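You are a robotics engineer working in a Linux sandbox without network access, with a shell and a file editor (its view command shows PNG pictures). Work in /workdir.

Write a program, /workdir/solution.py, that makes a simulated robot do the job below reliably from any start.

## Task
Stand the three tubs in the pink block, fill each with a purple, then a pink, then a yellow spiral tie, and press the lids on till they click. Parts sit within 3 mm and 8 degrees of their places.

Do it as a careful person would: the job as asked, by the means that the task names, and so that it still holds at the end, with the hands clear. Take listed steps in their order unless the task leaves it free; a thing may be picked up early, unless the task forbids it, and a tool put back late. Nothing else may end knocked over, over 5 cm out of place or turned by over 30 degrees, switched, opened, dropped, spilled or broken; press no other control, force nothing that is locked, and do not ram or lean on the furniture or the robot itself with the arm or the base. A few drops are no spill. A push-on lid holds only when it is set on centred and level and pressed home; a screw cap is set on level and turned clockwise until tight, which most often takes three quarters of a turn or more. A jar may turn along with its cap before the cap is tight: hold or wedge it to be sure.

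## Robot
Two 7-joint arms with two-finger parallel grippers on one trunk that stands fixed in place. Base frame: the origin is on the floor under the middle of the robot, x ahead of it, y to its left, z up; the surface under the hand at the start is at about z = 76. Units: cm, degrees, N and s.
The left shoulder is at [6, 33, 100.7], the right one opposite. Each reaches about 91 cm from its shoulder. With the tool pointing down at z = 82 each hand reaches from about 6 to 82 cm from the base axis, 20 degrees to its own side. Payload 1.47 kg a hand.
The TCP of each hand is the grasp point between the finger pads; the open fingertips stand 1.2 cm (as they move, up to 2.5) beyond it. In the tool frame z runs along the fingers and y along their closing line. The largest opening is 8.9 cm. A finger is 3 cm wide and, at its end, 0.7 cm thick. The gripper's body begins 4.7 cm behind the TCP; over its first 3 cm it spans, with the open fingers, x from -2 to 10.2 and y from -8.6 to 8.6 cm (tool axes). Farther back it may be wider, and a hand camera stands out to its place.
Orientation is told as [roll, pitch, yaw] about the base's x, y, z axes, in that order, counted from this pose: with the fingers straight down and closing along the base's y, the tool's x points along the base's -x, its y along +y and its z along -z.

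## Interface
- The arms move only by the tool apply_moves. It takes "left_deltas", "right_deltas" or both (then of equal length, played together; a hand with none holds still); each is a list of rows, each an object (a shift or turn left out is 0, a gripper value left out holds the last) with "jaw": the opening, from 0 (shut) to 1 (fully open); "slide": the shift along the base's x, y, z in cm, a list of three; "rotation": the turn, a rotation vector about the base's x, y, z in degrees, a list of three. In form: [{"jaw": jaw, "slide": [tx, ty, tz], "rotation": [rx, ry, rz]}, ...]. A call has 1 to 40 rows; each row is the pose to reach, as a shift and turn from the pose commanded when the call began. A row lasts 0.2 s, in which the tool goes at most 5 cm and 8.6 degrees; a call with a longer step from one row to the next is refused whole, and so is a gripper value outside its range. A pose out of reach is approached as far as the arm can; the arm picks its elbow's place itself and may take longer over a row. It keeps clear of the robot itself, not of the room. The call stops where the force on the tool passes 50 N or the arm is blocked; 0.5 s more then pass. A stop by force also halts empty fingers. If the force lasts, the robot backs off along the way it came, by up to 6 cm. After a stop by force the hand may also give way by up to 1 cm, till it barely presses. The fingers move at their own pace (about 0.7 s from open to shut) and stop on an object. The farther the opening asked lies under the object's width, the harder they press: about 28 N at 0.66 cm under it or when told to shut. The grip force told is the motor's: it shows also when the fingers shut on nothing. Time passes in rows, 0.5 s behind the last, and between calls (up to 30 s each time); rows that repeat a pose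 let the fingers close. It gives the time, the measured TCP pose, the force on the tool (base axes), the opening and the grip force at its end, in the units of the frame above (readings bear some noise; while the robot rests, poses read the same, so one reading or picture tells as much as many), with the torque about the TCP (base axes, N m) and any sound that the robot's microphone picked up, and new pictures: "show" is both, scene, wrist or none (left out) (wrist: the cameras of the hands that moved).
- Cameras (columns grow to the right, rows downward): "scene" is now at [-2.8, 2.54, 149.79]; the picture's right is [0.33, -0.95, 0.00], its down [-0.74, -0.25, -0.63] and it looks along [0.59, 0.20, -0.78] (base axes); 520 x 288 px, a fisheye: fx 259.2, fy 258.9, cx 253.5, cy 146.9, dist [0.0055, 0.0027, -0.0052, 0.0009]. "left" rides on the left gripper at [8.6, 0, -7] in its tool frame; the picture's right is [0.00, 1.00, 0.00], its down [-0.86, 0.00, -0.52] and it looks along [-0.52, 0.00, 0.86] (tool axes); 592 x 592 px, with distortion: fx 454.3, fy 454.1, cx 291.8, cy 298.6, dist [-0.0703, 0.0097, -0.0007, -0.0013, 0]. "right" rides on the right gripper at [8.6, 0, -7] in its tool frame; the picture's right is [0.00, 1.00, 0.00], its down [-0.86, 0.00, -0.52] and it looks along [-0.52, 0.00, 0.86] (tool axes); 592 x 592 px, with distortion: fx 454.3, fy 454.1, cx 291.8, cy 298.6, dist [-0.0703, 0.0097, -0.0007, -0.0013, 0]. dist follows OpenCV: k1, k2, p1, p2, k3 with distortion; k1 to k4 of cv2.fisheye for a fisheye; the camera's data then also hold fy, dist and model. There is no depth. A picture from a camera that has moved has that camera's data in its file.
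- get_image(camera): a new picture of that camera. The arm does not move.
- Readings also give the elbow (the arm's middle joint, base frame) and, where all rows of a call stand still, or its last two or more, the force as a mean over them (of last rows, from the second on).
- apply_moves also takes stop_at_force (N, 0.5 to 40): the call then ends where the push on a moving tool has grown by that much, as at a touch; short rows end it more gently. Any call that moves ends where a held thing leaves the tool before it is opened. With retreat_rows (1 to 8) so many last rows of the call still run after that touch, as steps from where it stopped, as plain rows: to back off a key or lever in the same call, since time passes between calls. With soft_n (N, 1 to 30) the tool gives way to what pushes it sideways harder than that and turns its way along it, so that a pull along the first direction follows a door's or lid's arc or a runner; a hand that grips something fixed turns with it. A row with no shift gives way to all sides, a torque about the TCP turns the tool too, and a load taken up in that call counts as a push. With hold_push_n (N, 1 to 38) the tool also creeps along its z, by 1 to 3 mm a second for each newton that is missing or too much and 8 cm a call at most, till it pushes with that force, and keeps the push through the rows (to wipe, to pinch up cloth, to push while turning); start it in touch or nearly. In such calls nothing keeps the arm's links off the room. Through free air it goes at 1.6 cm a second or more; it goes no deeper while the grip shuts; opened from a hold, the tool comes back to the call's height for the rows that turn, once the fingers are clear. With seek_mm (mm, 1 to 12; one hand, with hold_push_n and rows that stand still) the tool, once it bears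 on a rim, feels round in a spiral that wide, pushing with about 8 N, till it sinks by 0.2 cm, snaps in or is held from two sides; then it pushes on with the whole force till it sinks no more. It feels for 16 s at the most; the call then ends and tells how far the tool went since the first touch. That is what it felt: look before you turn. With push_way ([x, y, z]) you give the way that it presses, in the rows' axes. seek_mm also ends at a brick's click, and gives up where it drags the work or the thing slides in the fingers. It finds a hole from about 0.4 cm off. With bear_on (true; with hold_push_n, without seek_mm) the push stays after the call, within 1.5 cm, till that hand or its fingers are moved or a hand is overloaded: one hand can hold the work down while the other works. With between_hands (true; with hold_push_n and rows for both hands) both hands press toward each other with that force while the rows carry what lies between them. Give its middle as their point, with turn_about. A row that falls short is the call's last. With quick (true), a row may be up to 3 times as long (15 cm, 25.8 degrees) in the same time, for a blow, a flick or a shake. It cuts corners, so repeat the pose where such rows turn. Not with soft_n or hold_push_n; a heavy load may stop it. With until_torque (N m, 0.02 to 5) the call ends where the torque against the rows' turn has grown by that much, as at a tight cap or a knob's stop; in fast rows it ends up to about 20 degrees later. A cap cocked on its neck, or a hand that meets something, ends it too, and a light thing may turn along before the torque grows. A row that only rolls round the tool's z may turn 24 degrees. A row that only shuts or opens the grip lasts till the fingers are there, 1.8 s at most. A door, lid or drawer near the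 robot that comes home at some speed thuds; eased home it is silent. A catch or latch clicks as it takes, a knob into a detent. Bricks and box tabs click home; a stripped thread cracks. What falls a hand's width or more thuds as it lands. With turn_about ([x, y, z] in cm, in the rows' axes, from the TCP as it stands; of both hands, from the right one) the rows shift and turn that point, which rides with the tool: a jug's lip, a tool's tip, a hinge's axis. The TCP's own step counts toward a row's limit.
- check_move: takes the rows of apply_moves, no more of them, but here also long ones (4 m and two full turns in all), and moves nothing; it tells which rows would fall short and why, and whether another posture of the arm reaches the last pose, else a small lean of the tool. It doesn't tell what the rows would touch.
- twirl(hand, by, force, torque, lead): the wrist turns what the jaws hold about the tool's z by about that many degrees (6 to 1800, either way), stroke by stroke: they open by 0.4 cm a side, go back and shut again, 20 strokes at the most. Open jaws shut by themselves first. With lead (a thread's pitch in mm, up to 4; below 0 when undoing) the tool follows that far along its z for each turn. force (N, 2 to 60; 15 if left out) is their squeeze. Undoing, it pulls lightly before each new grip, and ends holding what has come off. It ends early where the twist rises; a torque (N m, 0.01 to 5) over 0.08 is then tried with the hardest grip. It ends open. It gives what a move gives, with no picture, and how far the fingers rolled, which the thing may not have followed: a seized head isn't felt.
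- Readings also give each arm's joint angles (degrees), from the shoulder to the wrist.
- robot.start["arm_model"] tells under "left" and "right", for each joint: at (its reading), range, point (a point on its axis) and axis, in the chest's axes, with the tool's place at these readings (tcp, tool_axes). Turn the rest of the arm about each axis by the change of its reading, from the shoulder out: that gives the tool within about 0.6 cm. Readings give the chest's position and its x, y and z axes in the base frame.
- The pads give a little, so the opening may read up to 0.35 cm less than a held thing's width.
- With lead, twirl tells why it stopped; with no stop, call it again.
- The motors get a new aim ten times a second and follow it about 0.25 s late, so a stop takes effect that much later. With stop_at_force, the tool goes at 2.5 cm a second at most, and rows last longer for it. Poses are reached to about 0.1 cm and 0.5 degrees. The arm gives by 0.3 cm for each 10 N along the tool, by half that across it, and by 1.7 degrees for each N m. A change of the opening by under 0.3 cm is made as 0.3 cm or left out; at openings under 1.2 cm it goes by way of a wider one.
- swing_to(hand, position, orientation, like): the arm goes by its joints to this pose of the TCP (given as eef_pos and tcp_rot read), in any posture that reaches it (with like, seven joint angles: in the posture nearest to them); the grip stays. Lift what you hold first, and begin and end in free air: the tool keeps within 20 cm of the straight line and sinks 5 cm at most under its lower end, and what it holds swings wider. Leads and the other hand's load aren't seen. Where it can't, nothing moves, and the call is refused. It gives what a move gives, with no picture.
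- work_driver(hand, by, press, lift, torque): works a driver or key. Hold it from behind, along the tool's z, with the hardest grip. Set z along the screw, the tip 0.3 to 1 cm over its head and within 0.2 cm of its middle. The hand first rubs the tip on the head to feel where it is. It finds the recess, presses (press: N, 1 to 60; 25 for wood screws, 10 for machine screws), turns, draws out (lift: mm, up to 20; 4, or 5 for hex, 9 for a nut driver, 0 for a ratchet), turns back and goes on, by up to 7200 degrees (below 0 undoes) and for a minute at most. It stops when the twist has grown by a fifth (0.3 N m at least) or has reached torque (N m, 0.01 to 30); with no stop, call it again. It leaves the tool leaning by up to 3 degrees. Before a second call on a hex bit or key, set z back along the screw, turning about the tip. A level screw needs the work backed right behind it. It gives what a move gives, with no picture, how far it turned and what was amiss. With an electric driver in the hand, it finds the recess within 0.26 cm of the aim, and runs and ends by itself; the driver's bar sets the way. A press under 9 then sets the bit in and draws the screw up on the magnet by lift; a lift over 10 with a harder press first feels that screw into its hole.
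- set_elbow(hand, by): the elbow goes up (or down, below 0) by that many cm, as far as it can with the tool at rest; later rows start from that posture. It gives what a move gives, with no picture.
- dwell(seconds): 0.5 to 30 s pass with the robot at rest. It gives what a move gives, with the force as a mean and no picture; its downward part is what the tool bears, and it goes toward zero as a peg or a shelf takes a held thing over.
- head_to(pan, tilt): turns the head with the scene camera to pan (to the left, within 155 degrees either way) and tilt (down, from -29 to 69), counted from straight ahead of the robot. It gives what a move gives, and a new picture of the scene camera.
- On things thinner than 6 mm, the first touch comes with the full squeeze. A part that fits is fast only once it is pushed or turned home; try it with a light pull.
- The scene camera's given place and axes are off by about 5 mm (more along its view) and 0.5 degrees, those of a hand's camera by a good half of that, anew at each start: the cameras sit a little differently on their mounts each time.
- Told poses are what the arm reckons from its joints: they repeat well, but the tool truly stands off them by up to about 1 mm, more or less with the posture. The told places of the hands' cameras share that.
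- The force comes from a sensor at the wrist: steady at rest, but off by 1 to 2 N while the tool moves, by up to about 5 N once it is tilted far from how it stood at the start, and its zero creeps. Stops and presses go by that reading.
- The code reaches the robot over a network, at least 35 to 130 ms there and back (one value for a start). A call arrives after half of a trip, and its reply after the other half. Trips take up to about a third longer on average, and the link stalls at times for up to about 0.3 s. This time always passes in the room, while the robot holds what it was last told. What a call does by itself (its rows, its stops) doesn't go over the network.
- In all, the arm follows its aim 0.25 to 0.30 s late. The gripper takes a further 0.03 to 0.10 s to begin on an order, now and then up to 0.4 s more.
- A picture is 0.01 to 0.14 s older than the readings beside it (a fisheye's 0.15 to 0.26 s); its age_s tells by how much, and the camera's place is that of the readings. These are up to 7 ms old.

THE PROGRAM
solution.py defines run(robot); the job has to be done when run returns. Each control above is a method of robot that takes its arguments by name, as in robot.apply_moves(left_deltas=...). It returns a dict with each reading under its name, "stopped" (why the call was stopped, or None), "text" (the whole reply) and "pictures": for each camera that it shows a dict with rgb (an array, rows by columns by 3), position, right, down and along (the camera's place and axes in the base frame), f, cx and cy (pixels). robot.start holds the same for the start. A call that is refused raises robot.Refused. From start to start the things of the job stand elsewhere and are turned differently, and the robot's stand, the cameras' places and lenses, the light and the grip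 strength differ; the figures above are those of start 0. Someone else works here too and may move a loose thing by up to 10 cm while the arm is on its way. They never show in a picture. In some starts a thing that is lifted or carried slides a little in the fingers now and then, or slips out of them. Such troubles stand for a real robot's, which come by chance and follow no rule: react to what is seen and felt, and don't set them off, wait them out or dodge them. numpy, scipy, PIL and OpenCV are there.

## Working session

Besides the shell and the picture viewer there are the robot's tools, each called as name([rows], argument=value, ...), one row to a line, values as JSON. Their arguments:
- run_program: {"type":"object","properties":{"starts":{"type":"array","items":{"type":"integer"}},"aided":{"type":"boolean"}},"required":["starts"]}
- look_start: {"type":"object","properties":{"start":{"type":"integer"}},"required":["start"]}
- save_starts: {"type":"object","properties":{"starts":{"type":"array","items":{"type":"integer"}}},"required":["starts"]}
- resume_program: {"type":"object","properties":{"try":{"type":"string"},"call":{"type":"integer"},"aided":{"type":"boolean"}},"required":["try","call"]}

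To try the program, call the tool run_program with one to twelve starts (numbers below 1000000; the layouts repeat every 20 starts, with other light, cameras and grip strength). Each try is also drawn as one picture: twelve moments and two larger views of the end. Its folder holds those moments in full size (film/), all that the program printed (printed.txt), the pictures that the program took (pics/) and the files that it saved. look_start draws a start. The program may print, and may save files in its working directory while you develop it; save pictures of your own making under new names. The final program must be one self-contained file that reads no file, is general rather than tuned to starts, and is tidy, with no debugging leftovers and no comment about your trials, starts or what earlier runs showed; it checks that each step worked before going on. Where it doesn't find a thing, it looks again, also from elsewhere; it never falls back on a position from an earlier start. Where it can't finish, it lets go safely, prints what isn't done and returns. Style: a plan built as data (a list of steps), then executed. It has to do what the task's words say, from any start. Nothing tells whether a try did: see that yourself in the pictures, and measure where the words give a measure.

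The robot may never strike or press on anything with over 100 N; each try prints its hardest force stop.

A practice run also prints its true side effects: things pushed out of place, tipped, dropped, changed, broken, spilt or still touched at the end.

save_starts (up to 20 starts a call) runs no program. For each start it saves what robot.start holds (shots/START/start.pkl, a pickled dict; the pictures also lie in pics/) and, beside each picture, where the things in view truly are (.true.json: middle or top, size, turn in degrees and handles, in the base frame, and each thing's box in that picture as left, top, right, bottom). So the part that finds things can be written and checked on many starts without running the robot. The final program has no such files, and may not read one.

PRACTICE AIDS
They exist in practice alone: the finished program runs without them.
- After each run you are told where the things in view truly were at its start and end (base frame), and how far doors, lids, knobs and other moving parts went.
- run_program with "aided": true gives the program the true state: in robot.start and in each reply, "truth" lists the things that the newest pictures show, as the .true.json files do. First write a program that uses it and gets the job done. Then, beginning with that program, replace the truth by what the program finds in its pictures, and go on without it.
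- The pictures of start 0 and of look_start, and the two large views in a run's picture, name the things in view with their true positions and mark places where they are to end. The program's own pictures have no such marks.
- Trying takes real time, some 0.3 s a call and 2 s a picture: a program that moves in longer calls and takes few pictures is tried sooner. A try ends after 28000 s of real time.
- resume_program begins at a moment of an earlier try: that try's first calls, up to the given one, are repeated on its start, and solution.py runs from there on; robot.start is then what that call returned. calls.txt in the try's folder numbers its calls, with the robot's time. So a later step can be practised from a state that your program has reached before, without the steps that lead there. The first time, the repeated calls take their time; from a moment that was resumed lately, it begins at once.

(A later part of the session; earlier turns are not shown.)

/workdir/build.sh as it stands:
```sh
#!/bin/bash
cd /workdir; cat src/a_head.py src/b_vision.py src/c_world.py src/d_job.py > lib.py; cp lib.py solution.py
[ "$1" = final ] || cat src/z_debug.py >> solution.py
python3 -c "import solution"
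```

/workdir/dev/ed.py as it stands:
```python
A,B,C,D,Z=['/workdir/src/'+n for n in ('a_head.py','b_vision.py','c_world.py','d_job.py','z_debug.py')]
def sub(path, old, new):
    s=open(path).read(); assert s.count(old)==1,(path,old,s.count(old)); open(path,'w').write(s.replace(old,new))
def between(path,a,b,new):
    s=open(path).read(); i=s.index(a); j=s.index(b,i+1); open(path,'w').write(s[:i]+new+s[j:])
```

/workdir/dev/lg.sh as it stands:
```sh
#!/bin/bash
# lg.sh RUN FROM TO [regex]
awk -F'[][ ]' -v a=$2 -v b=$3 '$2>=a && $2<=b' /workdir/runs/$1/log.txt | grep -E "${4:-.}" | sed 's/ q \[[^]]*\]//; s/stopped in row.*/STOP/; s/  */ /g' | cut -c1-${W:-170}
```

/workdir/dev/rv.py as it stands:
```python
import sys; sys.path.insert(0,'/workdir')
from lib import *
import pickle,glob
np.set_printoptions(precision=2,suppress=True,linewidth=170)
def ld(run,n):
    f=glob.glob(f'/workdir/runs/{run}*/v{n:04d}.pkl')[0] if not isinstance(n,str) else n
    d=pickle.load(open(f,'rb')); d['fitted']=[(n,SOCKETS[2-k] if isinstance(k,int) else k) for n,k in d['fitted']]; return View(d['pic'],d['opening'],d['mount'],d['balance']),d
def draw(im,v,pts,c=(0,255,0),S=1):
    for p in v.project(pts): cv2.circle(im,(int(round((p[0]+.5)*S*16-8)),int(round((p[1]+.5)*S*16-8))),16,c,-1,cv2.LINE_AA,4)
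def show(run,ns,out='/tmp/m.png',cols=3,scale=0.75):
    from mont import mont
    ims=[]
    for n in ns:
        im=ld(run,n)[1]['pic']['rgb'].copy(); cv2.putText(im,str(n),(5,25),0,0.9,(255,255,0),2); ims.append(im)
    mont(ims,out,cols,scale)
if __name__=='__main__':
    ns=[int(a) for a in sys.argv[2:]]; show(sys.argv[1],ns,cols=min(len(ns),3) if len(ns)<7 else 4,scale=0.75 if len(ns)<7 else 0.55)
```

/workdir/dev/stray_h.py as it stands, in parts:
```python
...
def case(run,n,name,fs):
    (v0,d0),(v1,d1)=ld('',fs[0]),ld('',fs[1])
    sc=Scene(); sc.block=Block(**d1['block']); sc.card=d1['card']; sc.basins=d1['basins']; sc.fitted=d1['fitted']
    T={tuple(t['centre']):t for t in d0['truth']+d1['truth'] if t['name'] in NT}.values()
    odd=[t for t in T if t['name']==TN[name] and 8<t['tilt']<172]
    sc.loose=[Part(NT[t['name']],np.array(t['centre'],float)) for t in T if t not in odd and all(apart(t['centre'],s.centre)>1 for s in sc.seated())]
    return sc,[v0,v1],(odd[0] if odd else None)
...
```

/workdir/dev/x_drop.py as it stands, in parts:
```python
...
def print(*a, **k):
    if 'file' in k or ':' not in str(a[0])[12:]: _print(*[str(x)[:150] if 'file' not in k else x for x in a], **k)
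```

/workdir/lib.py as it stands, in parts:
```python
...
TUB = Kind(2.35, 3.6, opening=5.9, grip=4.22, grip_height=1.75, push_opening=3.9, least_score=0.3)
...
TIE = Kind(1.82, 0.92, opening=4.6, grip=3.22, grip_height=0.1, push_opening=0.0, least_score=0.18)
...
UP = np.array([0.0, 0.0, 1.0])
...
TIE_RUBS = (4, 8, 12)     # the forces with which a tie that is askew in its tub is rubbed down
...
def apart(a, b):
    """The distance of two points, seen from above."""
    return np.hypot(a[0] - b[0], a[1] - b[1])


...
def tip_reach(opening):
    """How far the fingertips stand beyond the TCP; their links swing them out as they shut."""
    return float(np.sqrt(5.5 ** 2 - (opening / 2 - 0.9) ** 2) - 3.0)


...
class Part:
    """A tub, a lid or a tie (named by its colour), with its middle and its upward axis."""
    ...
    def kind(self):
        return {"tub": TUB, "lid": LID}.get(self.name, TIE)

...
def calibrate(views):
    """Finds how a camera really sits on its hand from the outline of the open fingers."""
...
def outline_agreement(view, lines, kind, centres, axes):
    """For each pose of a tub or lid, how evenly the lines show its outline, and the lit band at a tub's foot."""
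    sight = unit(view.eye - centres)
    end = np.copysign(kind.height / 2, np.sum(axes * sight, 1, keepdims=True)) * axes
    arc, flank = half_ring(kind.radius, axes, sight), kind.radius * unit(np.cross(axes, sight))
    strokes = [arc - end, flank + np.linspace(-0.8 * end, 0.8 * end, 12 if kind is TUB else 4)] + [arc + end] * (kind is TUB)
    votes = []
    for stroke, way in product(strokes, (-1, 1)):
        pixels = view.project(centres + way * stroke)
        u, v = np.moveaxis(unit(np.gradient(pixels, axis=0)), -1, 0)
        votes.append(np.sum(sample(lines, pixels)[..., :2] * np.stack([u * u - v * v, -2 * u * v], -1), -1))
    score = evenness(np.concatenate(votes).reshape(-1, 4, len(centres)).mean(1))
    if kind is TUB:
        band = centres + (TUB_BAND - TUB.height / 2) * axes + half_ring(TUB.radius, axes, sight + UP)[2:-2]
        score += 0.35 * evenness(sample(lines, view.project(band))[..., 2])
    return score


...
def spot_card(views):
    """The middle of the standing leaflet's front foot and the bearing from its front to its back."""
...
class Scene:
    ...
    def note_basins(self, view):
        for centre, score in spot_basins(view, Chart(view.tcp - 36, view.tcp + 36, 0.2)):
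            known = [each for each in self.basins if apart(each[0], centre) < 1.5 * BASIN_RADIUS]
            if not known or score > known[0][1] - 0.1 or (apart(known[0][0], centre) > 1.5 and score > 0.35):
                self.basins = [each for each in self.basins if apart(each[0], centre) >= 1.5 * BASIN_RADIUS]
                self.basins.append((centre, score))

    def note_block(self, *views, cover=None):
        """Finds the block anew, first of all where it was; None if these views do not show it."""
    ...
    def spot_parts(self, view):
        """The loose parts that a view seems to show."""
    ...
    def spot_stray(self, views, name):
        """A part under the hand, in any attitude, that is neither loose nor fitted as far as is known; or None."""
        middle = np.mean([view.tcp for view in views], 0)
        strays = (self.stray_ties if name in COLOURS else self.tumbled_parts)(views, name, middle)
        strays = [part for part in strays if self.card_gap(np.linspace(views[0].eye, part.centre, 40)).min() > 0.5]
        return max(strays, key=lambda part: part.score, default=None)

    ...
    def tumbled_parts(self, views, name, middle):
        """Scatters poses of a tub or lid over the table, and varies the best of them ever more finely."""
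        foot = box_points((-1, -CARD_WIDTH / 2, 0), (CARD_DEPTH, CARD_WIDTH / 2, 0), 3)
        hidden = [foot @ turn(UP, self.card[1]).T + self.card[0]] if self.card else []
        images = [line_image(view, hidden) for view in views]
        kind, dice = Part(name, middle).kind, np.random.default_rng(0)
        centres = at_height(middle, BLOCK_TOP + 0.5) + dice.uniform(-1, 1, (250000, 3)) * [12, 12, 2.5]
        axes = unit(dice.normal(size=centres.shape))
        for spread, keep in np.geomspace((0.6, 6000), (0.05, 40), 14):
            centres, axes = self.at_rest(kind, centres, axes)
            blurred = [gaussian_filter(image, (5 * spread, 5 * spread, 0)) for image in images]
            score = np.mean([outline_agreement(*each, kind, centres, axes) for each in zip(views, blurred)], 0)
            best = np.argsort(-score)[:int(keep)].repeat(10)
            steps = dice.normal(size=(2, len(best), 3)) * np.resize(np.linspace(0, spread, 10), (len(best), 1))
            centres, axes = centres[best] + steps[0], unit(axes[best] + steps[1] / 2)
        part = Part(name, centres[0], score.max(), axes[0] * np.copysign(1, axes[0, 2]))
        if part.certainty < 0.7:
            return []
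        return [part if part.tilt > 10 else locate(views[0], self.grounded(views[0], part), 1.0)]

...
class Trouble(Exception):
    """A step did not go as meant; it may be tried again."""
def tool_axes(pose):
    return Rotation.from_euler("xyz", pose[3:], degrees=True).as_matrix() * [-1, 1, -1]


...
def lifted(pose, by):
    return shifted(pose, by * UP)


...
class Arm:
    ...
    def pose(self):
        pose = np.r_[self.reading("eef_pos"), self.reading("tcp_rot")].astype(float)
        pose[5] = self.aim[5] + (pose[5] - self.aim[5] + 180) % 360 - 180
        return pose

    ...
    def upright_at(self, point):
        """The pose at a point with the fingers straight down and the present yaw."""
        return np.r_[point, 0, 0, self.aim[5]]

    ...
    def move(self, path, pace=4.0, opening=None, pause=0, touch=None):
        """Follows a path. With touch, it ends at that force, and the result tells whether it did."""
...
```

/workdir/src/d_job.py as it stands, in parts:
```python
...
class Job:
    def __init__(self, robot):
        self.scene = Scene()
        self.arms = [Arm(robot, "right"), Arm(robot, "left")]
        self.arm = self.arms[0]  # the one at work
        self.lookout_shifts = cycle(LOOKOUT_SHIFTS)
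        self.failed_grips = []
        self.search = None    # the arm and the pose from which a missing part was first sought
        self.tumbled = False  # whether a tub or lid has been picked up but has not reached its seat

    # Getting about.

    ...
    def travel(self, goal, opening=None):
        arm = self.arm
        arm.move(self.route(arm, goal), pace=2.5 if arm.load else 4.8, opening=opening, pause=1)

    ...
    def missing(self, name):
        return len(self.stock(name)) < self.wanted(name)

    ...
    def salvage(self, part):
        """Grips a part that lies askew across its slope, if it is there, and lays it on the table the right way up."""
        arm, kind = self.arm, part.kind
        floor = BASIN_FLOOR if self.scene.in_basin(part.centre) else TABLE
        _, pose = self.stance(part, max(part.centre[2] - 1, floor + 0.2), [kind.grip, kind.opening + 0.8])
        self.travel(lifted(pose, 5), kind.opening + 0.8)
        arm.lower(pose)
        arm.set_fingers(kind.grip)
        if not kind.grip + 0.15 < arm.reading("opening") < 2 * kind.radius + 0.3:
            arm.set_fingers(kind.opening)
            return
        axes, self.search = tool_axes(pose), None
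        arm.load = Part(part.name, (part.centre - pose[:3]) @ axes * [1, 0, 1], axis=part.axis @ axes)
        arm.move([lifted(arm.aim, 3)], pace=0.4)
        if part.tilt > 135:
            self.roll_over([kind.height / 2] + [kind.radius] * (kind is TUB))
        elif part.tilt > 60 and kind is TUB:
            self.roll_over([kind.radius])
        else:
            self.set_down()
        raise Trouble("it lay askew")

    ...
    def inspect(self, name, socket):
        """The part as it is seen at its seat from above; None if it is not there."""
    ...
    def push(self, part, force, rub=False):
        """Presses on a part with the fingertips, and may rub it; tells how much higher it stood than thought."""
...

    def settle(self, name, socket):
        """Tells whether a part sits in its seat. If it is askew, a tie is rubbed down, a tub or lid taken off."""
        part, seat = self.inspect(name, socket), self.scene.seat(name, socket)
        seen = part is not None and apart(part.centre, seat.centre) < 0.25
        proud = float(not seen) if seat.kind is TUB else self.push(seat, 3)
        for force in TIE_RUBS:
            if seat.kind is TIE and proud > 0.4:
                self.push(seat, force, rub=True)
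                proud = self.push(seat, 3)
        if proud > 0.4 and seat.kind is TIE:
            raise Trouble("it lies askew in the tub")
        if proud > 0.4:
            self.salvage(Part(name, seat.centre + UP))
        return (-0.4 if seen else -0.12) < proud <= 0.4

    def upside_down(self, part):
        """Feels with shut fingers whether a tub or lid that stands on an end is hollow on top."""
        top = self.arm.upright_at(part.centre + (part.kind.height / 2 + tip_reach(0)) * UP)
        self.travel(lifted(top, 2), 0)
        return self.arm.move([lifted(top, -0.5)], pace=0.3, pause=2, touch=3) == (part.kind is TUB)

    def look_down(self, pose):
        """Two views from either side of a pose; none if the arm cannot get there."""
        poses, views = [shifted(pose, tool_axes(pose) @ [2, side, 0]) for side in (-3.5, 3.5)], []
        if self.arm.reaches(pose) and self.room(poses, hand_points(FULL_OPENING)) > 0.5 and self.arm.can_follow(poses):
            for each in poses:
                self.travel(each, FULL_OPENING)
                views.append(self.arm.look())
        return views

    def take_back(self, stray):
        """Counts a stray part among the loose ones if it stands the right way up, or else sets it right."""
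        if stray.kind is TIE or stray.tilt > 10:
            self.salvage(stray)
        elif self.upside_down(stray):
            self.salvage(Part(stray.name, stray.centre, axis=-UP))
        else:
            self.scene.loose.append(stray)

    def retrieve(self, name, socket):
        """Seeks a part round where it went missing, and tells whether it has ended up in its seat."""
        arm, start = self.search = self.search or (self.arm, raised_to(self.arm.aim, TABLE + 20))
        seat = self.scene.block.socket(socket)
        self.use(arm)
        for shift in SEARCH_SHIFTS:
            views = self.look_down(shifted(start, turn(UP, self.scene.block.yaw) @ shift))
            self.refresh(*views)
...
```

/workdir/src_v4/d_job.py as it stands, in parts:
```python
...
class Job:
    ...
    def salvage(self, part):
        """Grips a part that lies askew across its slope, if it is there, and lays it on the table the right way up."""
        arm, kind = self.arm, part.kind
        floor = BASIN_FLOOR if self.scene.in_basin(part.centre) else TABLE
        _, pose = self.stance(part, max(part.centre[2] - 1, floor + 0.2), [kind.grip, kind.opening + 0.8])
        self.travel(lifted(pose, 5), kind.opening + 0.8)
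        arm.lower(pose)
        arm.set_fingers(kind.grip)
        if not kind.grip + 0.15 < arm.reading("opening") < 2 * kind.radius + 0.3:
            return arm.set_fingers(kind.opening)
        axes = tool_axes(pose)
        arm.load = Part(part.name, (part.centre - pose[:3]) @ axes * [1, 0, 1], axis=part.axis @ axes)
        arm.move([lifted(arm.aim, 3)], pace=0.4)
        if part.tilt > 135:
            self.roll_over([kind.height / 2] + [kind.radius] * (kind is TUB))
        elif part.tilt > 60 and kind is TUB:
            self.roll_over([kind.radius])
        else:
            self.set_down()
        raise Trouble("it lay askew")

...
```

run_program(starts=[215,216,217,220,223,225,226,227], aided=true)

```text
start 215: the program ran to its end; ended at 337 s after 188 calls; force stops 0; side effects: none; picture: runs/023_start215/film.png
truly, at the start (base frame, cm): counter display block middle [51.9, 14.0, 77.0], turned 106.0 degrees; tie tub middle [39.4, 23.4, 77.8], turned -93.0 degrees; spiral hair tie middle [42.2, 39.9, 76.9], turned 101.0 degrees; spiral hair tie middle [47.5, -9.8, 76.9], turned 112.0 degrees; spiral hair tie middle [39.1, 50.5, 76.9], turned 135.0 degrees; tie tub middle [38.4, 15.4, 77.8], turned -118.0 degrees; spiral hair tie middle [38.1, -15.6, 76.9], turned 135.0 degrees; spiral hair tie middle [35.3, 40.1, 76.9], turned 158.0 degrees; spiral hair tie middle [49.1, -16.5, 76.9], turned 169.0 degrees; tie tub middle [39.0, 5.8, 77.8], turned -100.0 degrees; spiral hair tie middle [43.3, -20.0, 76.9], turned -168.0 degrees; spiral hair tie middle [40.7, -9.3, 76.9], turned -151.0 degrees; tub lid middle [28.2, 26.1, 76.6], turned 90.0 degrees; tub lid middle [30.4, 14.9, 76.6], turned 84.0 degrees; tub lid middle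 [27.7, 5.5, 76.6], turned -82.0 degrees; second spiral tie basin middle [43.8, -14.3, 79.0], turned -85.0 degrees
truly, at the end (base frame, cm): counter display block middle [51.9, 14.0, 77.0], turned 106.0 degrees; tie tub middle [49.7, 21.4, 78.4], turned -92.0 degrees; spiral hair tie middle [47.5, -9.8, 76.9], turned 112.0 degrees; spiral hair tie middle [39.1, 50.5, 76.9], turned 135.0 degrees; tie tub middle [51.8, 13.9, 78.4], turned -113.0 degrees; spiral hair tie middle [38.1, -15.6, 76.9], turned 135.0 degrees; spiral hair tie middle [35.3, 40.1, 76.9], turned 158.0 degrees; spiral hair tie middle [49.1, -16.5, 76.9], turned 169.0 degrees; tie tub middle [54.0, 6.4, 78.4], turned -76.0 degrees; spiral hair tie middle [43.3, -20.0, 76.9], turned -168.0 degrees; spiral hair tie middle [40.7, -9.3, 76.9], turned -151.0 degrees; tub lid middle [28.2, 26.1, 76.6], turned 90.0 degrees; tub lid middle [30.4, 14.9, 76.6], turned 84.0 degrees; tub lid middle [27.7, 5.5, 76.6], turned -82.0 degrees; first spiral tie basin middle [38.9, 44.7, 79.0], turned -79.0 degrees; spiral hair tie middle [33.4, 46.7, 76.9], turned 101.0 degrees
All three tubs are filled and closed.

start 216: the program did not end by itself; ended at 53 s after 36 calls; force stops 0; side effects: none; picture: runs/023_start216/film.png
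truly, at the start (base frame, cm): counter display block middle [54.3, 18.7, 77.0], turned -91.0 degrees; tie tub middle [43.3, 28.7, 77.8], turned -83.0 degrees; spiral hair tie middle [49.4, 44.9, 76.9], turned 79.0 degrees; spiral hair tie middle [49.3, -9.5, 76.9], turned 110.0 degrees; spiral hair tie middle [50.5, 55.9, 76.9], turned 113.0 degrees; tie tub middle [38.2, 21.1, 77.8], turned 124.0 degrees; spiral hair tie middle [39.8, -15.0, 76.9], turned 133.0 degrees; spiral hair tie middle [43.2, 47.7, 76.9], turned 136.0 degrees; spiral hair tie middle [50.8, -16.1, 76.9], turned 167.0 degrees; tie tub middle [45.2, 5.8, 77.8], turned 32.0 degrees; spiral hair tie middle [53.9, 50.0, 76.9], turned 159.0 degrees; spiral hair tie middle [44.9, -19.6, 76.9], turned -170.0 degrees; spiral hair tie middle [42.6, -8.8, 76.9], turned -153.0 degrees; tub lid middle [35.3, 31.9, 76.6], turned -103.0 degrees; tub lid middle [29.7, 22.1, 76.6], turned -122.0 degrees; tub lid middle [36.3, 4.1, 76.6], turned 115.0 degrees
truly, at the end (base frame, cm): counter display block middle [54.3, 18.7, 77.0], turned -91.0 degrees; tie tub middle [43.3, 28.7, 77.8], turned -83.0 degrees; spiral hair tie middle [49.4, 44.9, 76.9], turned 79.0 degrees; spiral hair tie middle [50.5, 55.9, 76.9], turned 113.0 degrees; tie tub middle [38.2, 21.1, 77.8], turned 124.0 degrees; spiral hair tie middle [39.8, -15.0, 76.9], turned 133.0 degrees; spiral hair tie middle [43.2, 47.7, 76.9], turned 136.0 degrees; tie tub middle [53.9, 10.9, 79.1], turned -2.0 degrees; spiral hair tie middle [53.9, 50.0, 76.9], turned 159.0 degrees; spiral hair tie middle [44.9, -19.6, 76.9], turned -170.0 degrees; spiral hair tie middle [42.6, -8.8, 76.9], turned -153.0 degrees; tub lid middle [35.3, 31.9,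 76.6], turned -103.0 degrees; tub lid middle [29.7, 22.1, 76.6], turned -122.0 degrees; tub lid middle [36.3, 4.1, 76.6], turned 115.0 degrees; leaflet middle [76.7, 12.7, 89.3], turned -81.0 degrees; second spiral tie basin middle [45.5, -13.8, 79.0], turned -87.0 degrees

start 217: the program ran to its end; ended at 503 s after 269 calls; force stops 0; side effects: none; picture: runs/023_start217/film.png
truly, at the start (base frame, cm): counter display block middle [55.8, 18.3, 77.0], turned -83.0 degrees; tie tub middle [60.2, 43.2, 77.8], turned -61.0 degrees; spiral hair tie middle [45.1, -6.4, 76.9], turned 117.0 degrees; tie tub middle [45.4, 16.2, 77.8], turned 53.0 degrees; spiral hair tie middle [36.2, -12.9, 76.9], turned 140.0 degrees; spiral hair tie middle [47.3, -12.8, 76.9], turned 174.0 degrees; tie tub middle [63.6, 0.3, 77.8], turned 173.0 degrees; spiral hair tie middle [41.8, -16.9, 76.9], turned -163.0 degrees; spiral hair tie middle [38.3, -6.4, 76.9], turned -146.0 degrees; tub lid middle [30.7, 31.9, 76.6], turned -20.0 degrees; tub lid middle [43.0, 28.0, 76.6], turned 154.0 degrees; tub lid middle [33.0, 12.7, 76.6], turned -144.0 degrees; second spiral tie basin middle [41.7, -11.1, 79.0], turned -80.0 degrees; first spiral tie basin middle [41.0, 53.9, 79.0], turned -93.0 degrees; leaflet middle [79.7, 26.4, 89.3], turned -82.0 degrees
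truly, at the end (base frame, cm): counter display block middle [55.8, 18.3, 77.0], turned -83.0 degrees; tie tub middle [54.8, 26.0, 78.4], turned 175.0 degrees; spiral hair tie middle [45.1, -6.4, 76.9], turned 117.0 degrees; tie tub middle [56.7, 10.5, 78.4], turned 53.0 degrees; spiral hair tie middle [36.2, -12.9, 76.9], turned 140.0 degrees; spiral hair tie middle [47.3, -12.8, 76.9], turned 174.0 degrees; tie tub middle [55.8, 18.3, 78.4], turned -50.0 degrees; spiral hair tie middle [41.8, -16.9, 76.9], turned -163.0 degrees; spiral hair tie middle [38.3, -6.4, 76.9], turned -146.0 degrees; tub lid middle [30.7, 31.9, 76.6], turned -20.0 degrees; tub lid middle [43.0, 28.0, 76.6], turned 154.0 degrees; tub lid middle [33.0, 12.7, 76.6], turned -144.0 degrees; first spiral tie basin middle [41.0, 53.9, 79.0], turned -93.0 degrees; spiral hair tie middle [36.2, 57.2, 76.9], turned 87.0 degrees
All three tubs are filled and closed.

start 220: the program ran to its end; ended at 291 s after 167 calls; force stops 0; side effects: none; picture: runs/023_start220/film.png
truly, at the start (base frame, cm): counter display block middle [59.4, 19.1, 77.0], turned -92.0 degrees; tie tub middle [47.0, 29.5, 77.8], turned 99.0 degrees; spiral hair tie middle [53.3, -6.6, 76.9], turned 116.0 degrees; tie tub middle [50.6, 18.9, 77.8], turned -98.0 degrees; spiral hair tie middle [44.4, -13.1, 76.9], turned 139.0 degrees; spiral hair tie middle [55.4, -13.1, 76.9], turned 173.0 degrees; tie tub middle [48.9, 11.6, 77.8], turned -90.0 degrees; spiral hair tie middle [49.9, -17.1, 76.9], turned -164.0 degrees; spiral hair tie middle [46.5, -6.6, 76.9], turned -147.0 degrees; tub lid middle [37.4, 38.6, 76.6], turned 0.0 degrees; tub lid middle [34.2, 20.7, 76.6], turned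 -170.0 degrees; tub lid middle [35.5, 7.9, 76.6], turned -168.0 degrees; second spiral tie basin middle [49.9, -11.3, 79.0], turned -81.0 degrees; leaflet middle [79.0, 13.0, 89.3], turned -100.0 degrees
truly, at the end (base frame, cm): counter display block middle [59.4, 19.1, 77.0], turned -92.0 degrees; tie tub middle [59.6, 26.8, 78.4], turned 90.0 degrees; spiral hair tie middle [53.3, -6.6, 76.9], turned 116.0 degrees; tie tub middle [59.3, 19.1, 78.4], turned -90.0 degrees; spiral hair tie middle [44.4, -13.1, 76.9], turned 139.0 degrees; spiral hair tie middle [55.4, -13.1, 76.9], turned 173.0 degrees; tie tub middle [59.0, 11.3, 78.4], turned -87.0 degrees; spiral hair tie middle [46.5, -6.6, 76.9], turned -147.0 degrees; tub lid middle [37.4, 38.6, 76.6], turned 0.0 degrees; tub lid middle [34.2, 20.7, 76.6], turned -170.0 degrees; tub lid middle [35.5, 7.9, 76.6], turned -168.0 degrees; first spiral tie basin middle [47.9, 56.1, 79.0], turned -88.0 degrees
All three tubs are filled and closed.

start 223: the program ran to its end; ended at 364 s after 198 calls; force stops 0; side effects: none; picture: runs/023_start223/film.png
truly, at the start (base frame, cm): counter display block middle [52.6, 17.2, 77.0], turned -90.0 degrees; tie tub middle [40.9, 23.6, 77.8], turned -121.0 degrees; spiral hair tie middle [40.5, 43.1, 76.9], turned 73.0 degrees; spiral hair tie middle [51.7, -13.7, 76.9], turned 108.0 degrees; tie tub middle [38.5, 13.7, 77.8], turned -149.0 degrees; spiral hair tie middle [41.9, -18.9, 76.9], turned 131.0 degrees; spiral hair tie middle [52.9, -20.5, 76.9], turned 165.0 degrees; tie tub middle [38.5, 0.1, 77.8], turned -143.0 degrees; spiral hair tie middle [45.6, 47.6, 76.9], turned 153.0 degrees; spiral hair tie middle [46.8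, -23.6, 76.9], turned -172.0 degrees; spiral hair tie middle [45.0, -12.8, 76.9], turned -155.0 degrees; tub lid middle [31.9, 27.3, 76.6], turned 108.0 degrees; tub lid middle [27.9, 15.4, 76.6], turned 163.0 degrees; tub lid middle [27.9, 3.8, 76.6], turned 63.0 degrees; second spiral tie basin middle [47.7, -17.9, 79.0], turned -89.0 degrees; leaflet middle [71.8, 17.8, 89.3], turned -81.0 degrees
truly, at the end (base frame, cm): counter display block middle [52.6, 17.2, 77.0], turned -90.0 degrees; tie tub middle [52.5, 25.0, 78.4], turned -120.0 degrees; spiral hair tie middle [51.7, -13.7, 76.9], turned 108.0 degrees; tie tub middle [52.5, 17.3, 78.4], turned -82.0 degrees; spiral hair tie middle [41.9, -18.9, 76.9], turned 131.0 degrees; spiral hair tie middle [34.6, 46.5, 76.9], turned 130.0 degrees; spiral hair tie middle [52.9, -20.5, 76.9], turned 165.0 degrees; tie tub middle [52.5, 9.4, 78.4], turned -143.0 degrees; spiral hair tie middle [46.8, -23.6, 76.9], turned -172.0 degrees; spiral hair tie middle [45.0, -12.8, 76.9], turned -155.0 degrees; tub lid middle [31.9, 27.3, 76.6], turned 108.0 degrees; tub lid middle [27.9, 15.4, 76.6], turned 163.0 degrees; tub lid middle [27.9, 3.8, 76.6], turned 63.0 degrees; first spiral tie basin middle [39.9, 48.9, 79.0], turned -107.0 degrees; spiral hair tie middle [36.1, 53.2, 76.9], turned 73.0 degrees
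All three tubs are filled and closed.

start 225: the program ran to its end; ended at 345 s after 210 calls; force stops 0; side effects: none; picture: runs/023_start225/film.png
truly, at the start (base frame, cm): counter display block middle [50.9, 15.1, 77.0], turned -91.0 degrees; tie tub middle [40.8, 29.3, 77.8], turned -92.0 degrees; spiral hair tie middle [38.9, 42.9, 76.9], turned 101.0 degrees; spiral hair tie middle [45.8, -12.4, 76.9], turned 104.0 degrees; spiral hair tie middle [35.9, 53.6, 76.9], turned 135.0 degrees; tie tub middle [38.0, 18.3, 77.8], turned -44.0 degrees; spiral hair tie middle [35.7, -16.8, 76.9], turned 127.0 degrees; spiral hair tie middle [32.1, 43.2, 76.9], turned 158.0 degrees; spiral hair tie middle [46.5, -19.1, 76.9], turned 161.0 degrees; tie tub middle [36.5, 7.5, 77.8], turned -36.0 degrees; spiral hair tie middle [41.3, 49.3, 76.9], turned -179.0 degrees; spiral hair tie middle [40.2, -21.9, 76.9], turned -176.0 degrees; spiral hair tie middle [39.1, -10.9, 76.9], turned -159.0 degrees; tub lid middle [25.4, 27.3, 76.6], turned -66.0 degrees; tub lid middle [29.3, 18.3, 76.6], turned 2.0 degrees; tub lid middle [27.0, 4.4, 76.6], turned 112.0 degrees
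truly, at the end (base frame, cm): counter display block middle [50.9, 15.1, 77.0], turned -91.0 degrees; tie tub middle [51.0, 22.8, 78.4], turned -141.0 degrees; spiral hair tie middle [38.9, 42.9, 76.9], turned 101.0 degrees; spiral hair tie middle [45.8, -12.4, 76.9], turned 104.0 degrees; spiral hair tie middle [35.9, 53.6, 76.9], turned 135.0 degrees; tie tub middle [50.8, 15.0, 78.4], turned 51.0 degrees; spiral hair tie middle [35.7, -16.8, 76.9], turned 127.0 degrees; spiral hair tie middle [32.1, 43.2, 76.9], turned 158.0 degrees; spiral hair tie middle [46.5, -19.1, 76.9], turned 161.0 degrees; tie tub middle [50.7, 7.2, 78.4], turned -40.0 degrees; spiral hair tie middle [41.3, 49.3, 76.9], turned -179.0 degrees; spiral hair tie middle [40.2, -21.9, 76.9], turned -176.0 degrees; spiral hair tie middle [39.1, -10.9, 76.9], turned -159.0 degrees; tub lid middle [25.4, 27.3, 76.6], turned -66.0 degrees; tub lid middle [29.3, 18.3, 76.6], turned 2.0 degrees; tub lid middle [27.0, 4.4, 76.6], turned 112.0 degrees
All three tubs are filled and closed.

start 226: the program ran to its end; ended at 307 s after 171 calls; force stops 0; side effects: none; picture: runs/023_start226/film.png
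truly, at the start (base frame, cm): counter display block middle [57.9, 11.9, 77.0], turned -91.0 degrees; tie tub middle [48.8, 12.2, 77.8], turned -101.0 degrees; spiral hair tie middle [54.2, 41.4, 76.9], turned 95.0 degrees; spiral hair tie middle [45.9, -17.1, 76.9], turned 103.0 degrees; tie tub middle [60.1, -7.6, 77.8], turned 11.0 degrees; spiral hair tie middle [35.7, -21.3, 76.9], turned 126.0 degrees; spiral hair tie middle [47.5, 42.4, 76.9], turned 152.0 degrees; spiral hair tie middle [46.4, -23.9, 76.9], turned 160.0 degrees; tie tub middle [43.1, -1.4, 77.8], turned -57.0 degrees; spiral hair tie middle [57.2, 47.5, 76.9], turned 175.0 degrees; spiral hair tie middle [40.1, -26.5, 76.9], turned -177.0 degrees; spiral hair tie middle [39.3, -15.5, 76.9], turned -160.0 degrees; tub lid middle [34.1, 23.6, 76.6], turned -29.0 degrees; tub lid middle [46.9, 21.6, 76.6], turned 89.0 degrees; tub lid middle [37.3, 10.6, 76.6], turned 155.0 degrees; second spiral tie basin middle [41.5, -20.9, 79.0], turned -94.0 degrees
truly, at the end (base frame, cm): counter display block middle [57.9, 12.0, 77.0], turned -91.0 degrees; tie tub middle [58.0, 19.7, 78.4], turned -102.0 degrees; spiral hair tie middle [45.9, -17.1, 76.9], turned 103.0 degrees; tie tub middle [57.9, 11.9, 78.4], turned 109.0 degrees; spiral hair tie middle [35.7, -21.3, 76.9], turned 126.0 degrees; spiral hair tie middle [47.5, 42.4, 76.9], turned 152.0 degrees; spiral hair tie middle [46.4, -23.9, 76.9], turned 160.0 degrees; tie tub middle [57.7, 4.1, 78.4], turned -82.0 degrees; spiral hair tie middle [40.1, -26.5, 76.9], turned -177.0 degrees; spiral hair tie middle [39.3, -15.5, 76.9], turned -160.0 degrees; tub lid middle [34.1, 23.6, 76.6], turned -29.0 degrees; tub lid middle [46.9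, 21.6, 76.6], turned 89.0 degrees; tub lid middle [37.3, 10.6, 76.6], turned 155.0 degrees; spiral hair tie middle [46.3, 49.1, 76.9], turned 95.0 degrees; first spiral tie basin middle [51.5, 46.5, 79.0], turned -85.0 degrees
All three tubs are filled and closed.

start 227: the program ran to its end; ended at 312 s after 177 calls; force stops 0; side effects: none; picture: runs/023_start227/film.png
truly, at the start (base frame, cm): counter display block middle [58.1, 17.9, 77.0], turned -84.0 degrees; tie tub middle [45.2, 28.2, 77.8], turned 40.0 degrees; spiral hair tie middle [48.6, 43.3, 76.9], turned 77.0 degrees; spiral hair tie middle [53.3, -13.4, 76.9], turned 106.0 degrees; spiral hair tie middle [50.1, 54.2, 76.9], turned 111.0 degrees; tie tub middle [48.1, 15.9, 77.8], turned -105.0 degrees; spiral hair tie middle [43.4, -18.2, 76.9], turned 129.0 degrees; spiral hair tie middle [42.5, 46.2, 76.9], turned 134.0 degrees; spiral hair tie middle [54.2, -20.1, 76.9], turned 163.0 degrees; tie tub middle [66.1, -3.7, 77.8], turned 39.0 degrees; spiral hair tie middle [53.3, 48.2, 76.9], turned 157.0 degrees; spiral hair tie middle [48.1, -23.1, 76.9], turned -174.0 degrees; spiral hair tie middle [46.6, -12.2, 76.9], turned -157.0 degrees; tub lid middle [37.3, 19.6, 76.6], turned 145.0 degrees; tub lid middle [46.4, 4.8, 76.6], turned 84.0 degrees; tub lid middle [37.2, 8.6, 76.6], turned -23.0 degrees
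truly, at the end (base frame, cm): counter display block middle [58.1, 18.0, 77.0], turned -84.0 degrees; tie tub middle [57.2, 25.7, 78.4], turned 41.0 degrees; spiral hair tie middle [53.3, -13.4, 76.9], turned 106.0 degrees; spiral hair tie middle [50.1, 54.2, 76.9], turned 111.0 degrees; tie tub middle [58.0, 17.9, 78.4], turned -123.0 degrees; spiral hair tie middle [43.4, -18.2, 76.9], turned 129.0 degrees; spiral hair tie middle [42.5, 46.2, 76.9], turned 134.0 degrees; tie tub middle [58.9, 10.2, 78.4], turned 33.0 degrees; spiral hair tie middle [53.3, 48.2, 76.9], turned 157.0 degrees; tub lid middle [37.3, 19.6, 76.6], turned 145.0 degrees; tub lid middle [46.4, 4.8, 76.6], turned 84.0 degrees; tub lid middle [37.2, 8.6, 76.6], turned -23.0 degrees; spiral hair tie middle [43.4, 53.0, 76.9], turned 77.0 degrees; first spiral tie basin middle [47.6, 49.0, 79.0], turned -103.0 degrees
All three tubs are filled and closed.
```

```bash
cd /workdir; ls -la --time-style=full-iso runs/023_start216 | tail -22; cat runs/023_start216/printed.txt; tail -4 runs/023_start216/log.txt | cut -c1-200; tail -3 runs/023_start216/calls.txt | cut -c1-200; free -m; cat /sys/fs/cgroup/memory.max /sys/fs/cgroup/memory.peak /sys/fs/cgroup/memory.events 2>/dev/null
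```

```text
total 12652
drwxr-xr-x  4 agent agent    4096 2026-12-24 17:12:28.011838164 +0000 .
drwxr-xr-x 91 agent agent    4096 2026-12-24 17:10:26.171833024 +0000 ..
-rw-r--r--  1 agent agent     746 1970-01-01 00:00:00.000000000 +0000 calls.txt
drwxr-xr-x  2 agent agent    4096 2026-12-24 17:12:27.999838163 +0000 film
-rw-r--r--  1 agent agent 1219710 1970-01-01 00:00:00.000000000 +0000 film.png
-rw-r--r--  1 agent agent    5645 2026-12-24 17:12:03.932531631 +0000 log.txt
drwxr-xr-x  2 agent agent    4096 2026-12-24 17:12:03.911770127 +0000 pics
-rw-r--r--  1 agent agent       0 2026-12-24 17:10:26.099833021 +0000 printed.txt
-rw-r--r--  1 agent agent   79858 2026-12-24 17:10:25.563795623 +0000 solution.py
-rw-r--r--  1 agent agent 1054332 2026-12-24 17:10:38.891793796 +0000 v0005.pkl
-rw-r--r--  1 agent agent 1054332 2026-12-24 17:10:42.404939138 +0000 v0007.pkl
-rw-r--r--  1 agent agent 1054331 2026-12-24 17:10:54.067662140 +0000 v0012.pkl
-rw-r--r--  1 agent agent 1054331 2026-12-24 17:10:58.557839492 +0000 v0014.pkl
-rw-r--r--  1 agent agent 1054331 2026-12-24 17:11:02.772929967 +0000 v0016.pkl
-rw-r--r--  1 agent agent 1054331 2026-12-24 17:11:06.363640835 +0000 v0018.pkl
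-rw-r--r--  1 agent agent 1054689 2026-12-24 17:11:31.923255327 +0000 v0021.pkl
-rw-r--r--  1 agent agent 1054689 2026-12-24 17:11:37.963987977 +0000 v0023.pkl
-rw-r--r--  1 agent agent 1054689 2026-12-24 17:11:56.801256791 +0000 v0031.pkl
-rw-r--r--  1 agent agent 1054689 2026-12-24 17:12:00.468726614 +0000 v0034.pkl
-rw-r--r--  1 agent agent 1054689 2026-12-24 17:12:03.932531631 +0000 v0036.pkl
[33 51.0]    mv l 2 [51.85, 7.5, 96.04] [0.1, 0.0, -2.8] F [0.1, 0.1, 0.0] o 8.88 0.1 q [  13   11   18  105   -4   65 -151]  
[34 51.0] pic left
[35 52.4]    mv l 3 [52.18, 14.52, 95.97] [0.0, 0.0, -2.8] F [0.2, 0.2, 0.0] o 8.88 0.1 q [   8    6   15  111   -2   63 -160]  
[36 52.4] pic left
34 51.1 s get_image
35 52.4 s apply_moves
36 52.5 s get_image
               total        used        free      shared  buff/cache   available
Mem:            3984         337        3546          13         327        3647
Swap:              0           0           0
```

```bash
cd /workdir && cat > /tmp/mem.py <<'E'
import sys,resource,time; sys.path.insert(0,'/workdir/dev')
from stray_h import *
def rss(): return resource.getrusage(resource.RUSAGE_SELF).ru_maxrss//1024
r='/workdir/runs/023_start216'
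sc,views,t=case('',0,'tub',[r+'/v0034.pkl',r+'/v0036.pkl']); print('loaded',rss())
t0=time.time(); sc.note_basins(views[0]); sc.note_block(views[0]); print('block',rss(),time.time()-t0)
t0=time.time(); sc.spot_parts(views[0]); print('parts',rss(),time.time()-t0)
t0=time.time(); spot_card(views); print('card',rss(),time.time()-t0)
t0=time.time(); calibrate([ld('',r+'/v0012.pkl')[0]]); print('cal',rss(),time.time()-t0)
t0=time.time(); print(sc.spot_stray(views,'tub')); print('stray',rss(),time.time()-t0)
E
python3 /tmp/mem.py
```

```text
loaded 148
block 171 0.33642578125
parts 187 0.4437377452850342
card 216 0.10769224166870117
cal 356 0.24611711502075195
Part(name='tub', centre=array([53.88, 10.92, 79.04]), score=np.float64(0.36137345134408266), axis=array([ 0.36, -0.02,  0.93]))
stray 1063 11.008660793304443
```

```bash
cd /workdir && python3 - <<'E'
import sys; sys.path.insert(0,'dev')
from ed import *
sub(C,"""            blurred = [gaussian_filter(image, (5 * spread, 5 * spread, 0)) for image in images]
            score = np.mean([outline_agreement(*each, kind, centres, axes) for each in zip(views, blurred)], 0)
""","""            score = np.zeros(len(centres))
            for view, image in zip(views, images):
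                lines = gaussian_filter(image, (5 * spread, 5 * spread, 0))
                for batch in np.array_split(np.arange(len(score)), len(score) // 3000 + 1):
                    score[batch] += outline_agreement(view, lines, kind, centres[batch], axes[batch]) / len(views)
""")
sub(B,"""    strokes = [arc - end, flank + np.linspace(-0.8 * end, 0.8 * end, 12 if kind is TUB else 4)] + [arc + end] * (kind is TUB)
    votes = []
    for stroke, way in product(strokes, (-1, 1)):""","""    strokes, votes = [arc - end, flank + np.linspace(-0.8 * end, 0.8 * end, 12 if kind is TUB else 4)], []
    for stroke, way in product(strokes + [arc + end] * (kind is TUB), (-1, 1)):""")
E
./build.sh; python3 /tmp/mem.py; W=150 dev/lg.sh 023_start217 0 600 'DROP|stray|roll_over|upside|survey|!! put_in|look_down|>> pick'
```

```text
loaded 148
block 171 0.35788798332214355
parts 186 0.4467964172363281
card 214 0.09795570373535156
cal 354 0.24185872077941895
Part(name='tub', centre=array([53.88, 10.92, 79.04]), score=np.float64(0.36137345134408266), axis=array([ 0.36, -0.02,  0.93]))
stray 354 9.564655542373657
[0 0] >> survey ()
[19 22.2] >> pick ( <tub [63.55 0.08 77.8 ] s0.64 t0.0 err[-0.05 -0.22 0. ] ttilt 0> [63.55 0.08 80.06 0. 0. 8.22])
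[23 36.9] !! put_in it is no longer where it was seen
[26 39.9] >> look_down ( [63.67 0.16 96. 0. 0. 8.22])
[32 43.3] >> pick ( <tub [55.37 -3.66 77.8 ] s0.79 t0.0 err[-0.13 -0.16 0. ] ttilt 0> [55.37 -3.66 80.06 0. 0. 9.39])
[41 58.4] DROP tub ('tub', 'right') [56.3 6.1 83.6]
[41 58.4] !! put_in it slipped out of the fingers
[44 60.9] >> look_down ( [56.59 10.19 96. 0. 0. 6.02])
[49 64.0] spot_stray -> <tub [56.02 3.9 78.89] s0.61 t37.5 err[-0.08 -0.2 0.09] ttilt 39>
[58 97.7] !! put_in it lay askew
[61 100.1] >> look_down ( [34.64 21.99 96. 0. 0. 4.96])
[66 103.1] spot_stray -> <tub [35.83 22.14 77.8 ] s0.72 t0.0 err[-0.07 -0.06 0. ] ttilt 0>
[68 118.8] upside_down -> False
[69 118.8] >> pick ( <tub [45.22 15.98 77.8 ] s0.64 t0.0 err[-0.18 -0.22 0. ] ttilt 0> [45.22 15.98 80.06 0. 0. 6.53])
[85 142.6] >> pick ( <tub [35.83 22.14 77.8 ] s0.72 t0.0 ?> [35.83 22.14 80.06 0. 0. 5.99])
[87 145.2] !! put_in it is no longer where it was seen
[90 147.7] >> look_down ( [35.83 22.14 96. 0. 0. 5.99])
[95 151.3] spot_stray -> <tub [36.87 30.56 78.35] s0.53 t90.0 err[-0.13 0.06 -0.05] ttilt 90>
[99 175.7] >> roll_over ( (2.35))
[114 203.8] !! put_in it lay askew
[120 208.2] >> pick ( <tub [44.77 14.58 77.8 ] s0.54 t0.0 err[-0.03 -0.22 0. ] ttilt 180> [44.77 14.58 80.06 0. 0. 8.58])
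[129 226.3] DROP tub ('tub', 'middle') [54.8 17.9 83.6]
[129 226.3] !! put_in it slipped out of the fingers
[132 228.7] >> look_down ( [55.76 18.16 96. 0. 0. 5.39])
[137 231.6] spot_stray -> <tub [56.1 18.29 78.64] s0.58 t15.7 err[ 0.1 -0.11 -0.36] ttilt 162>
[148 264.1] !! put_in it lay askew
[151 266.6] >> look_down ( [44.83 14.73 96. 0. 0. 4.8 ])
[156 269.9] spot_stray -> None
[156 269.9] >> look_down ( [34.9 13.58 96. 0. 0. 4.8 ])
[161 284.4] spot_stray -> None
[161 284.4] >> look_down ( [41.6 -0.74 96. 0. 0. 4.8 ])
[166 300.0] spot_stray -> None
[166 300.0] >> look_down ( [38.12 29.05 96. 0. 0. 4.8 ])
[171 313.3] spot_stray -> None
[171 313.3] >> look_down ( [24.96 12.42 96. 0. 0. 4.8 ])
[176 328.6] spot_stray -> None
[176 328.6] >> survey ()
[195 363.0] >> pick ( <tub [43.32 14.34 77.8 ] s0.59 t0.0 err[-0.08 -0.16 0. ] ttilt 180> [43.32 14.34 80.06 0. 0. 7.42])
[216 400.9] >> pick ( <tub [60.22 42.96 77.8 ] s0.68 t0.0 err[ 0.02 -0.24 0. ] ttilt 0> [60.22 42.96 80.06 0. 0. 24.41])
[225 416.6] DROP tub ('tub', 'left') [54.2 30.3 83.6]
[225 416.6] !! put_in it slipped out of the fingers
[228 419.1] >> look_down ( [54.8 26.16 96. 0. 0. 6.03])
[233 422.1] spot_stray -> <tub [54.06 32.33 78.85] s0.35 t36.7 err[-0.04 -0.07 0.15] ttilt 37>
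[242 455.8] !! put_in it lay askew
[245 458.3] >> look_down ( [44.81 14.7 96. 0. 0. 4.75])
[250 461.6] spot_stray -> <tub [42.22 14.71 77.8 ] s0.67 t0.0 err[-0.08 -0.09 0. ] ttilt 0>
[252 477.5] upside_down -> False
[253 477.5] >> pick ( <tub [42.22 14.71 77.8 ] s0.67 t0.0 err[-0.08 -0.09 0. ] ttilt 0> [42.22 14.71 80.06 0. 0. 7.2 ])
```

```bash
cd /workdir && W=170 dev/lg.sh 023_start217 66 73 'mv|pic'; W=420 dev/lg.sh 023_start217 114 125 'note_parts'; python3 - <<'E'
import sys; sys.path.insert(0,'/workdir/dev')
from stray_h import *
r='/workdir/runs/023_start217'
for n in (66,71,73):
    print(n,[(t['centre'],t['tilt']) for t in ld('',f'{r}/v{n:04d}.pkl')[1]['truth'] if t['name']=='tie tub'])
sc,views,t=case('',0,'tub',[r+'/v0154.pkl',r+'/v0156.pkl'])
sc.loose=[p for p in sc.loose if apart(p.centre,[43.3,14.4])>1]
print(sc.spot_stray(views,'tub'))
E
python3 dev/rv.py 023_start217 66 71 154
```

```text
[66 103.1] pic left
[67 116.0] mv l 4 [35.81, 22.14, 84.09] [0.1, 0.0, 5.0] F [0.1, -0.2, 0.1] o 0.0 19.3 
[68 118.8] mv l 11 [35.81, 22.1, 81.57] [0.1, 0.0, 5.0] F [0.0, -0.4, 0.3] o 0.0 18.8 
[69 118.8] >> pick ( <tub [45.22 15.98 77.8 ] s0.64 t0.0 err[-0.18 -0.22 0. ] ttilt 0> [45.22 15.98 80.06 0. 0. 6.53])
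[70 120.5] mv l 4 [45.18, 15.89, 88.07] [0.1, 0.0, 6.2] F [0.0, -0.2, 0.4] o 5.92 0.1 
[71 120.5] pic left
[72 124.3] mv l 13 [45.41, 16.09, 82.91] [0.1, -0.1, 6.3] F [0.2, -0.4, 0.1] o 5.92 0.1 
[73 124.3] pic left
[119 208.2] note_parts -> (<lid [32.92 12.61 76.62] s0.88 t0.0 err[-0.08 -0.09 0.03] ttilt 0> <lid [42.94 27.87 76.62] s0.84 t0.0 err[-0.06 -0.13 0.03] ttilt 0> <lid [30.72 31.77 76.62] s0.82 t0.0 err[ 0.02 -0.13 0.03] ttilt 0> <tub [44.77 14.58 77.8 ] s0.54 t0.0 err[-0.03 -0.22 0. ] ttilt 180>)
[122 213.1] note_parts -> (<tub [44.66 14.67 77.8 ] s0.48 t0.0 err[-0.14 -0.13 0. ] ttilt 180>)
[124 216.8] note_parts -> (<tub [44.66 14.66 77.8 ] s0.48 t0.0 err[-0.14 -0.14 0. ] ttilt 180>)
66 [([60.2, 43.2, 77.8], 0), ([45.4, 16.2, 77.8], 0), ([35.9, 22.2, 77.8], 0)]
71 [([60.2, 43.2, 77.8], 0), ([45.4, 16.2, 77.8], 0), ([36.9, 30.5, 78.4], 90)]
73 [([60.2, 43.2, 77.8], 0), ([45.4, 16.2, 77.8], 0), ([37.0, 30.5, 78.4], 90)]
None
```

View /tmp/m.png

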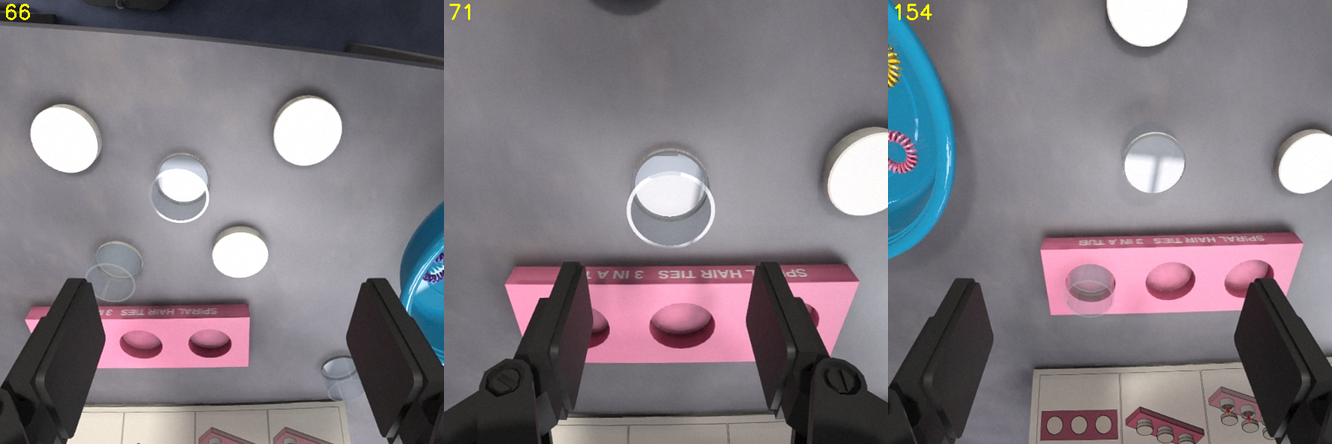

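```bash
cd /workdir && python3 - <<'E'
import sys; sys.path.insert(0,'dev')
from ed import *
between(D,"    def settle(","    def look_down(",'''    def upside_down(self, part):
        """Feels with shut fingers whether a tub or lid that stands on an end is hollow on top."""
        arm = self.arm
        top = arm.upright_at(part.centre + (part.kind.height / 2 + tip_reach(0)) * UP)
        self.travel(lifted(top, 2), 0)
        arm.move([lifted(top, -0.6)], pace=0.3, pause=2, touch=3)
        hollow = arm.pose()[2] < top[2] - 0.35
        arm.move([lifted(top, 2)], pace=1.0, pause=1)
        return hollow != (part.kind is TUB)

    def settle(self, name, socket):
        """Tells whether a part sits in its seat. If it is askew, a tie is rubbed down, a tub or lid taken off."""
        part, seat = self.inspect(name, socket), self.scene.seat(name, socket)
        seen = part is not None and apart(part.centre, seat.centre) < 0.25
        proud = float(not seen) if seat.kind is TUB else self.push(seat, 3)
        for force in TIE_RUBS:
            if seat.kind is TIE and proud > 0.4:
                self.push(seat, force, rub=True)
                proud = self.push(seat, 3)
        if proud > 0.4 and seat.kind is TIE:
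            raise Trouble("it lies askew in the tub")
        if proud > 0.4:
            self.salvage(Part(name, seat.centre + UP))
        elif seat.kind is TUB and self.upside_down(part):
            self.salvage(Part(name, seat.centre + UP, axis=-UP))
            return False
        return (-0.4 if seen else -0.12) < proud <= 0.4

    # Getting a lost part back.

''')
sub(D,"axes, self.search = tool_axes(pose), None\n","axes = tool_axes(pose)\n        self.search, self.tumbled = None, kind is not TIE\n")
sub(D,"        self.tumbled = False\n\n    def press_home","        self.tumbled = self.tumbled and self.missing(name)\n\n    def press_home")
E
./build.sh; grep -h -A1 -B1 "upside_down" runs/02[0-3]*/log.txt | grep -B1 upside_down | grep -v '^--' | sed 's/ q \[[^]]*\]//; s/stopped in row.*/STOP/' | awk '/mv/{z=$8; s=$NF} /upside/{print z, s, $NF}' | sort | uniq -c | sort -k2 | awk '{printf "%s %s %s | ", $2,$3=="STOP"?"S":"-",$4}'
```

```text
79.13] - True | 79.13] - True | 79.13] - True | 79.14] - True | 79.15] - True | 79.15] - True | 79.16] - True | 79.16] - True | 79.16] - True | 79.16] - True | 79.17] - True | 79.18] - True | 79.18] - True | 79.18] - True | 79.19] - True | 79.21] - True | 79.24] - True | 79.24] - True | 79.2] - True | 79.58] S False | 79.63] S False | 79.64] S False | 79.68] S False | 79.71] S False | 81.44] - False | 81.45] - False | 81.46] - False | 81.46] - False | 81.49] - False | 81.49] - False | 81.49] - False | 81.51] - False | 81.51] - False | 81.51] - False | 81.51] - False | 81.51] - False | 81.51] - False | 81.51] - False | 81.52] - False | 81.52] - False | 81.52] - False | 81.52] - False | 81.53] - False | 81.53] - False | 81.54] - False | 81.54] - False | 81.54] - False | 81.54] - False | 81.54] - False | 81.54] - False | 81.54]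 - False | 81.54] - False | 81.55] - False | 81.55] - False | 81.55] - False | 81.55] - False | 81.55] - False | 81.56] - False | 81.56] - False | 81.56] - False | 81.56] - False | 81.57] - False | 81.57] - False | 81.58] - False | 81.58] - False | 81.58] - False | 81.59] - False | 81.5] - False | 81.5] - False | 81.5] - False | 81.61] - False | 81.6] - False | 81.99] S True | 82.05] S True | 82.07] - short | 82.08] S True | 82.09] S True | 82.11] S True | 83.51] - False | 83.51] - False | 83.53] - False | 83.74] S True | 
```

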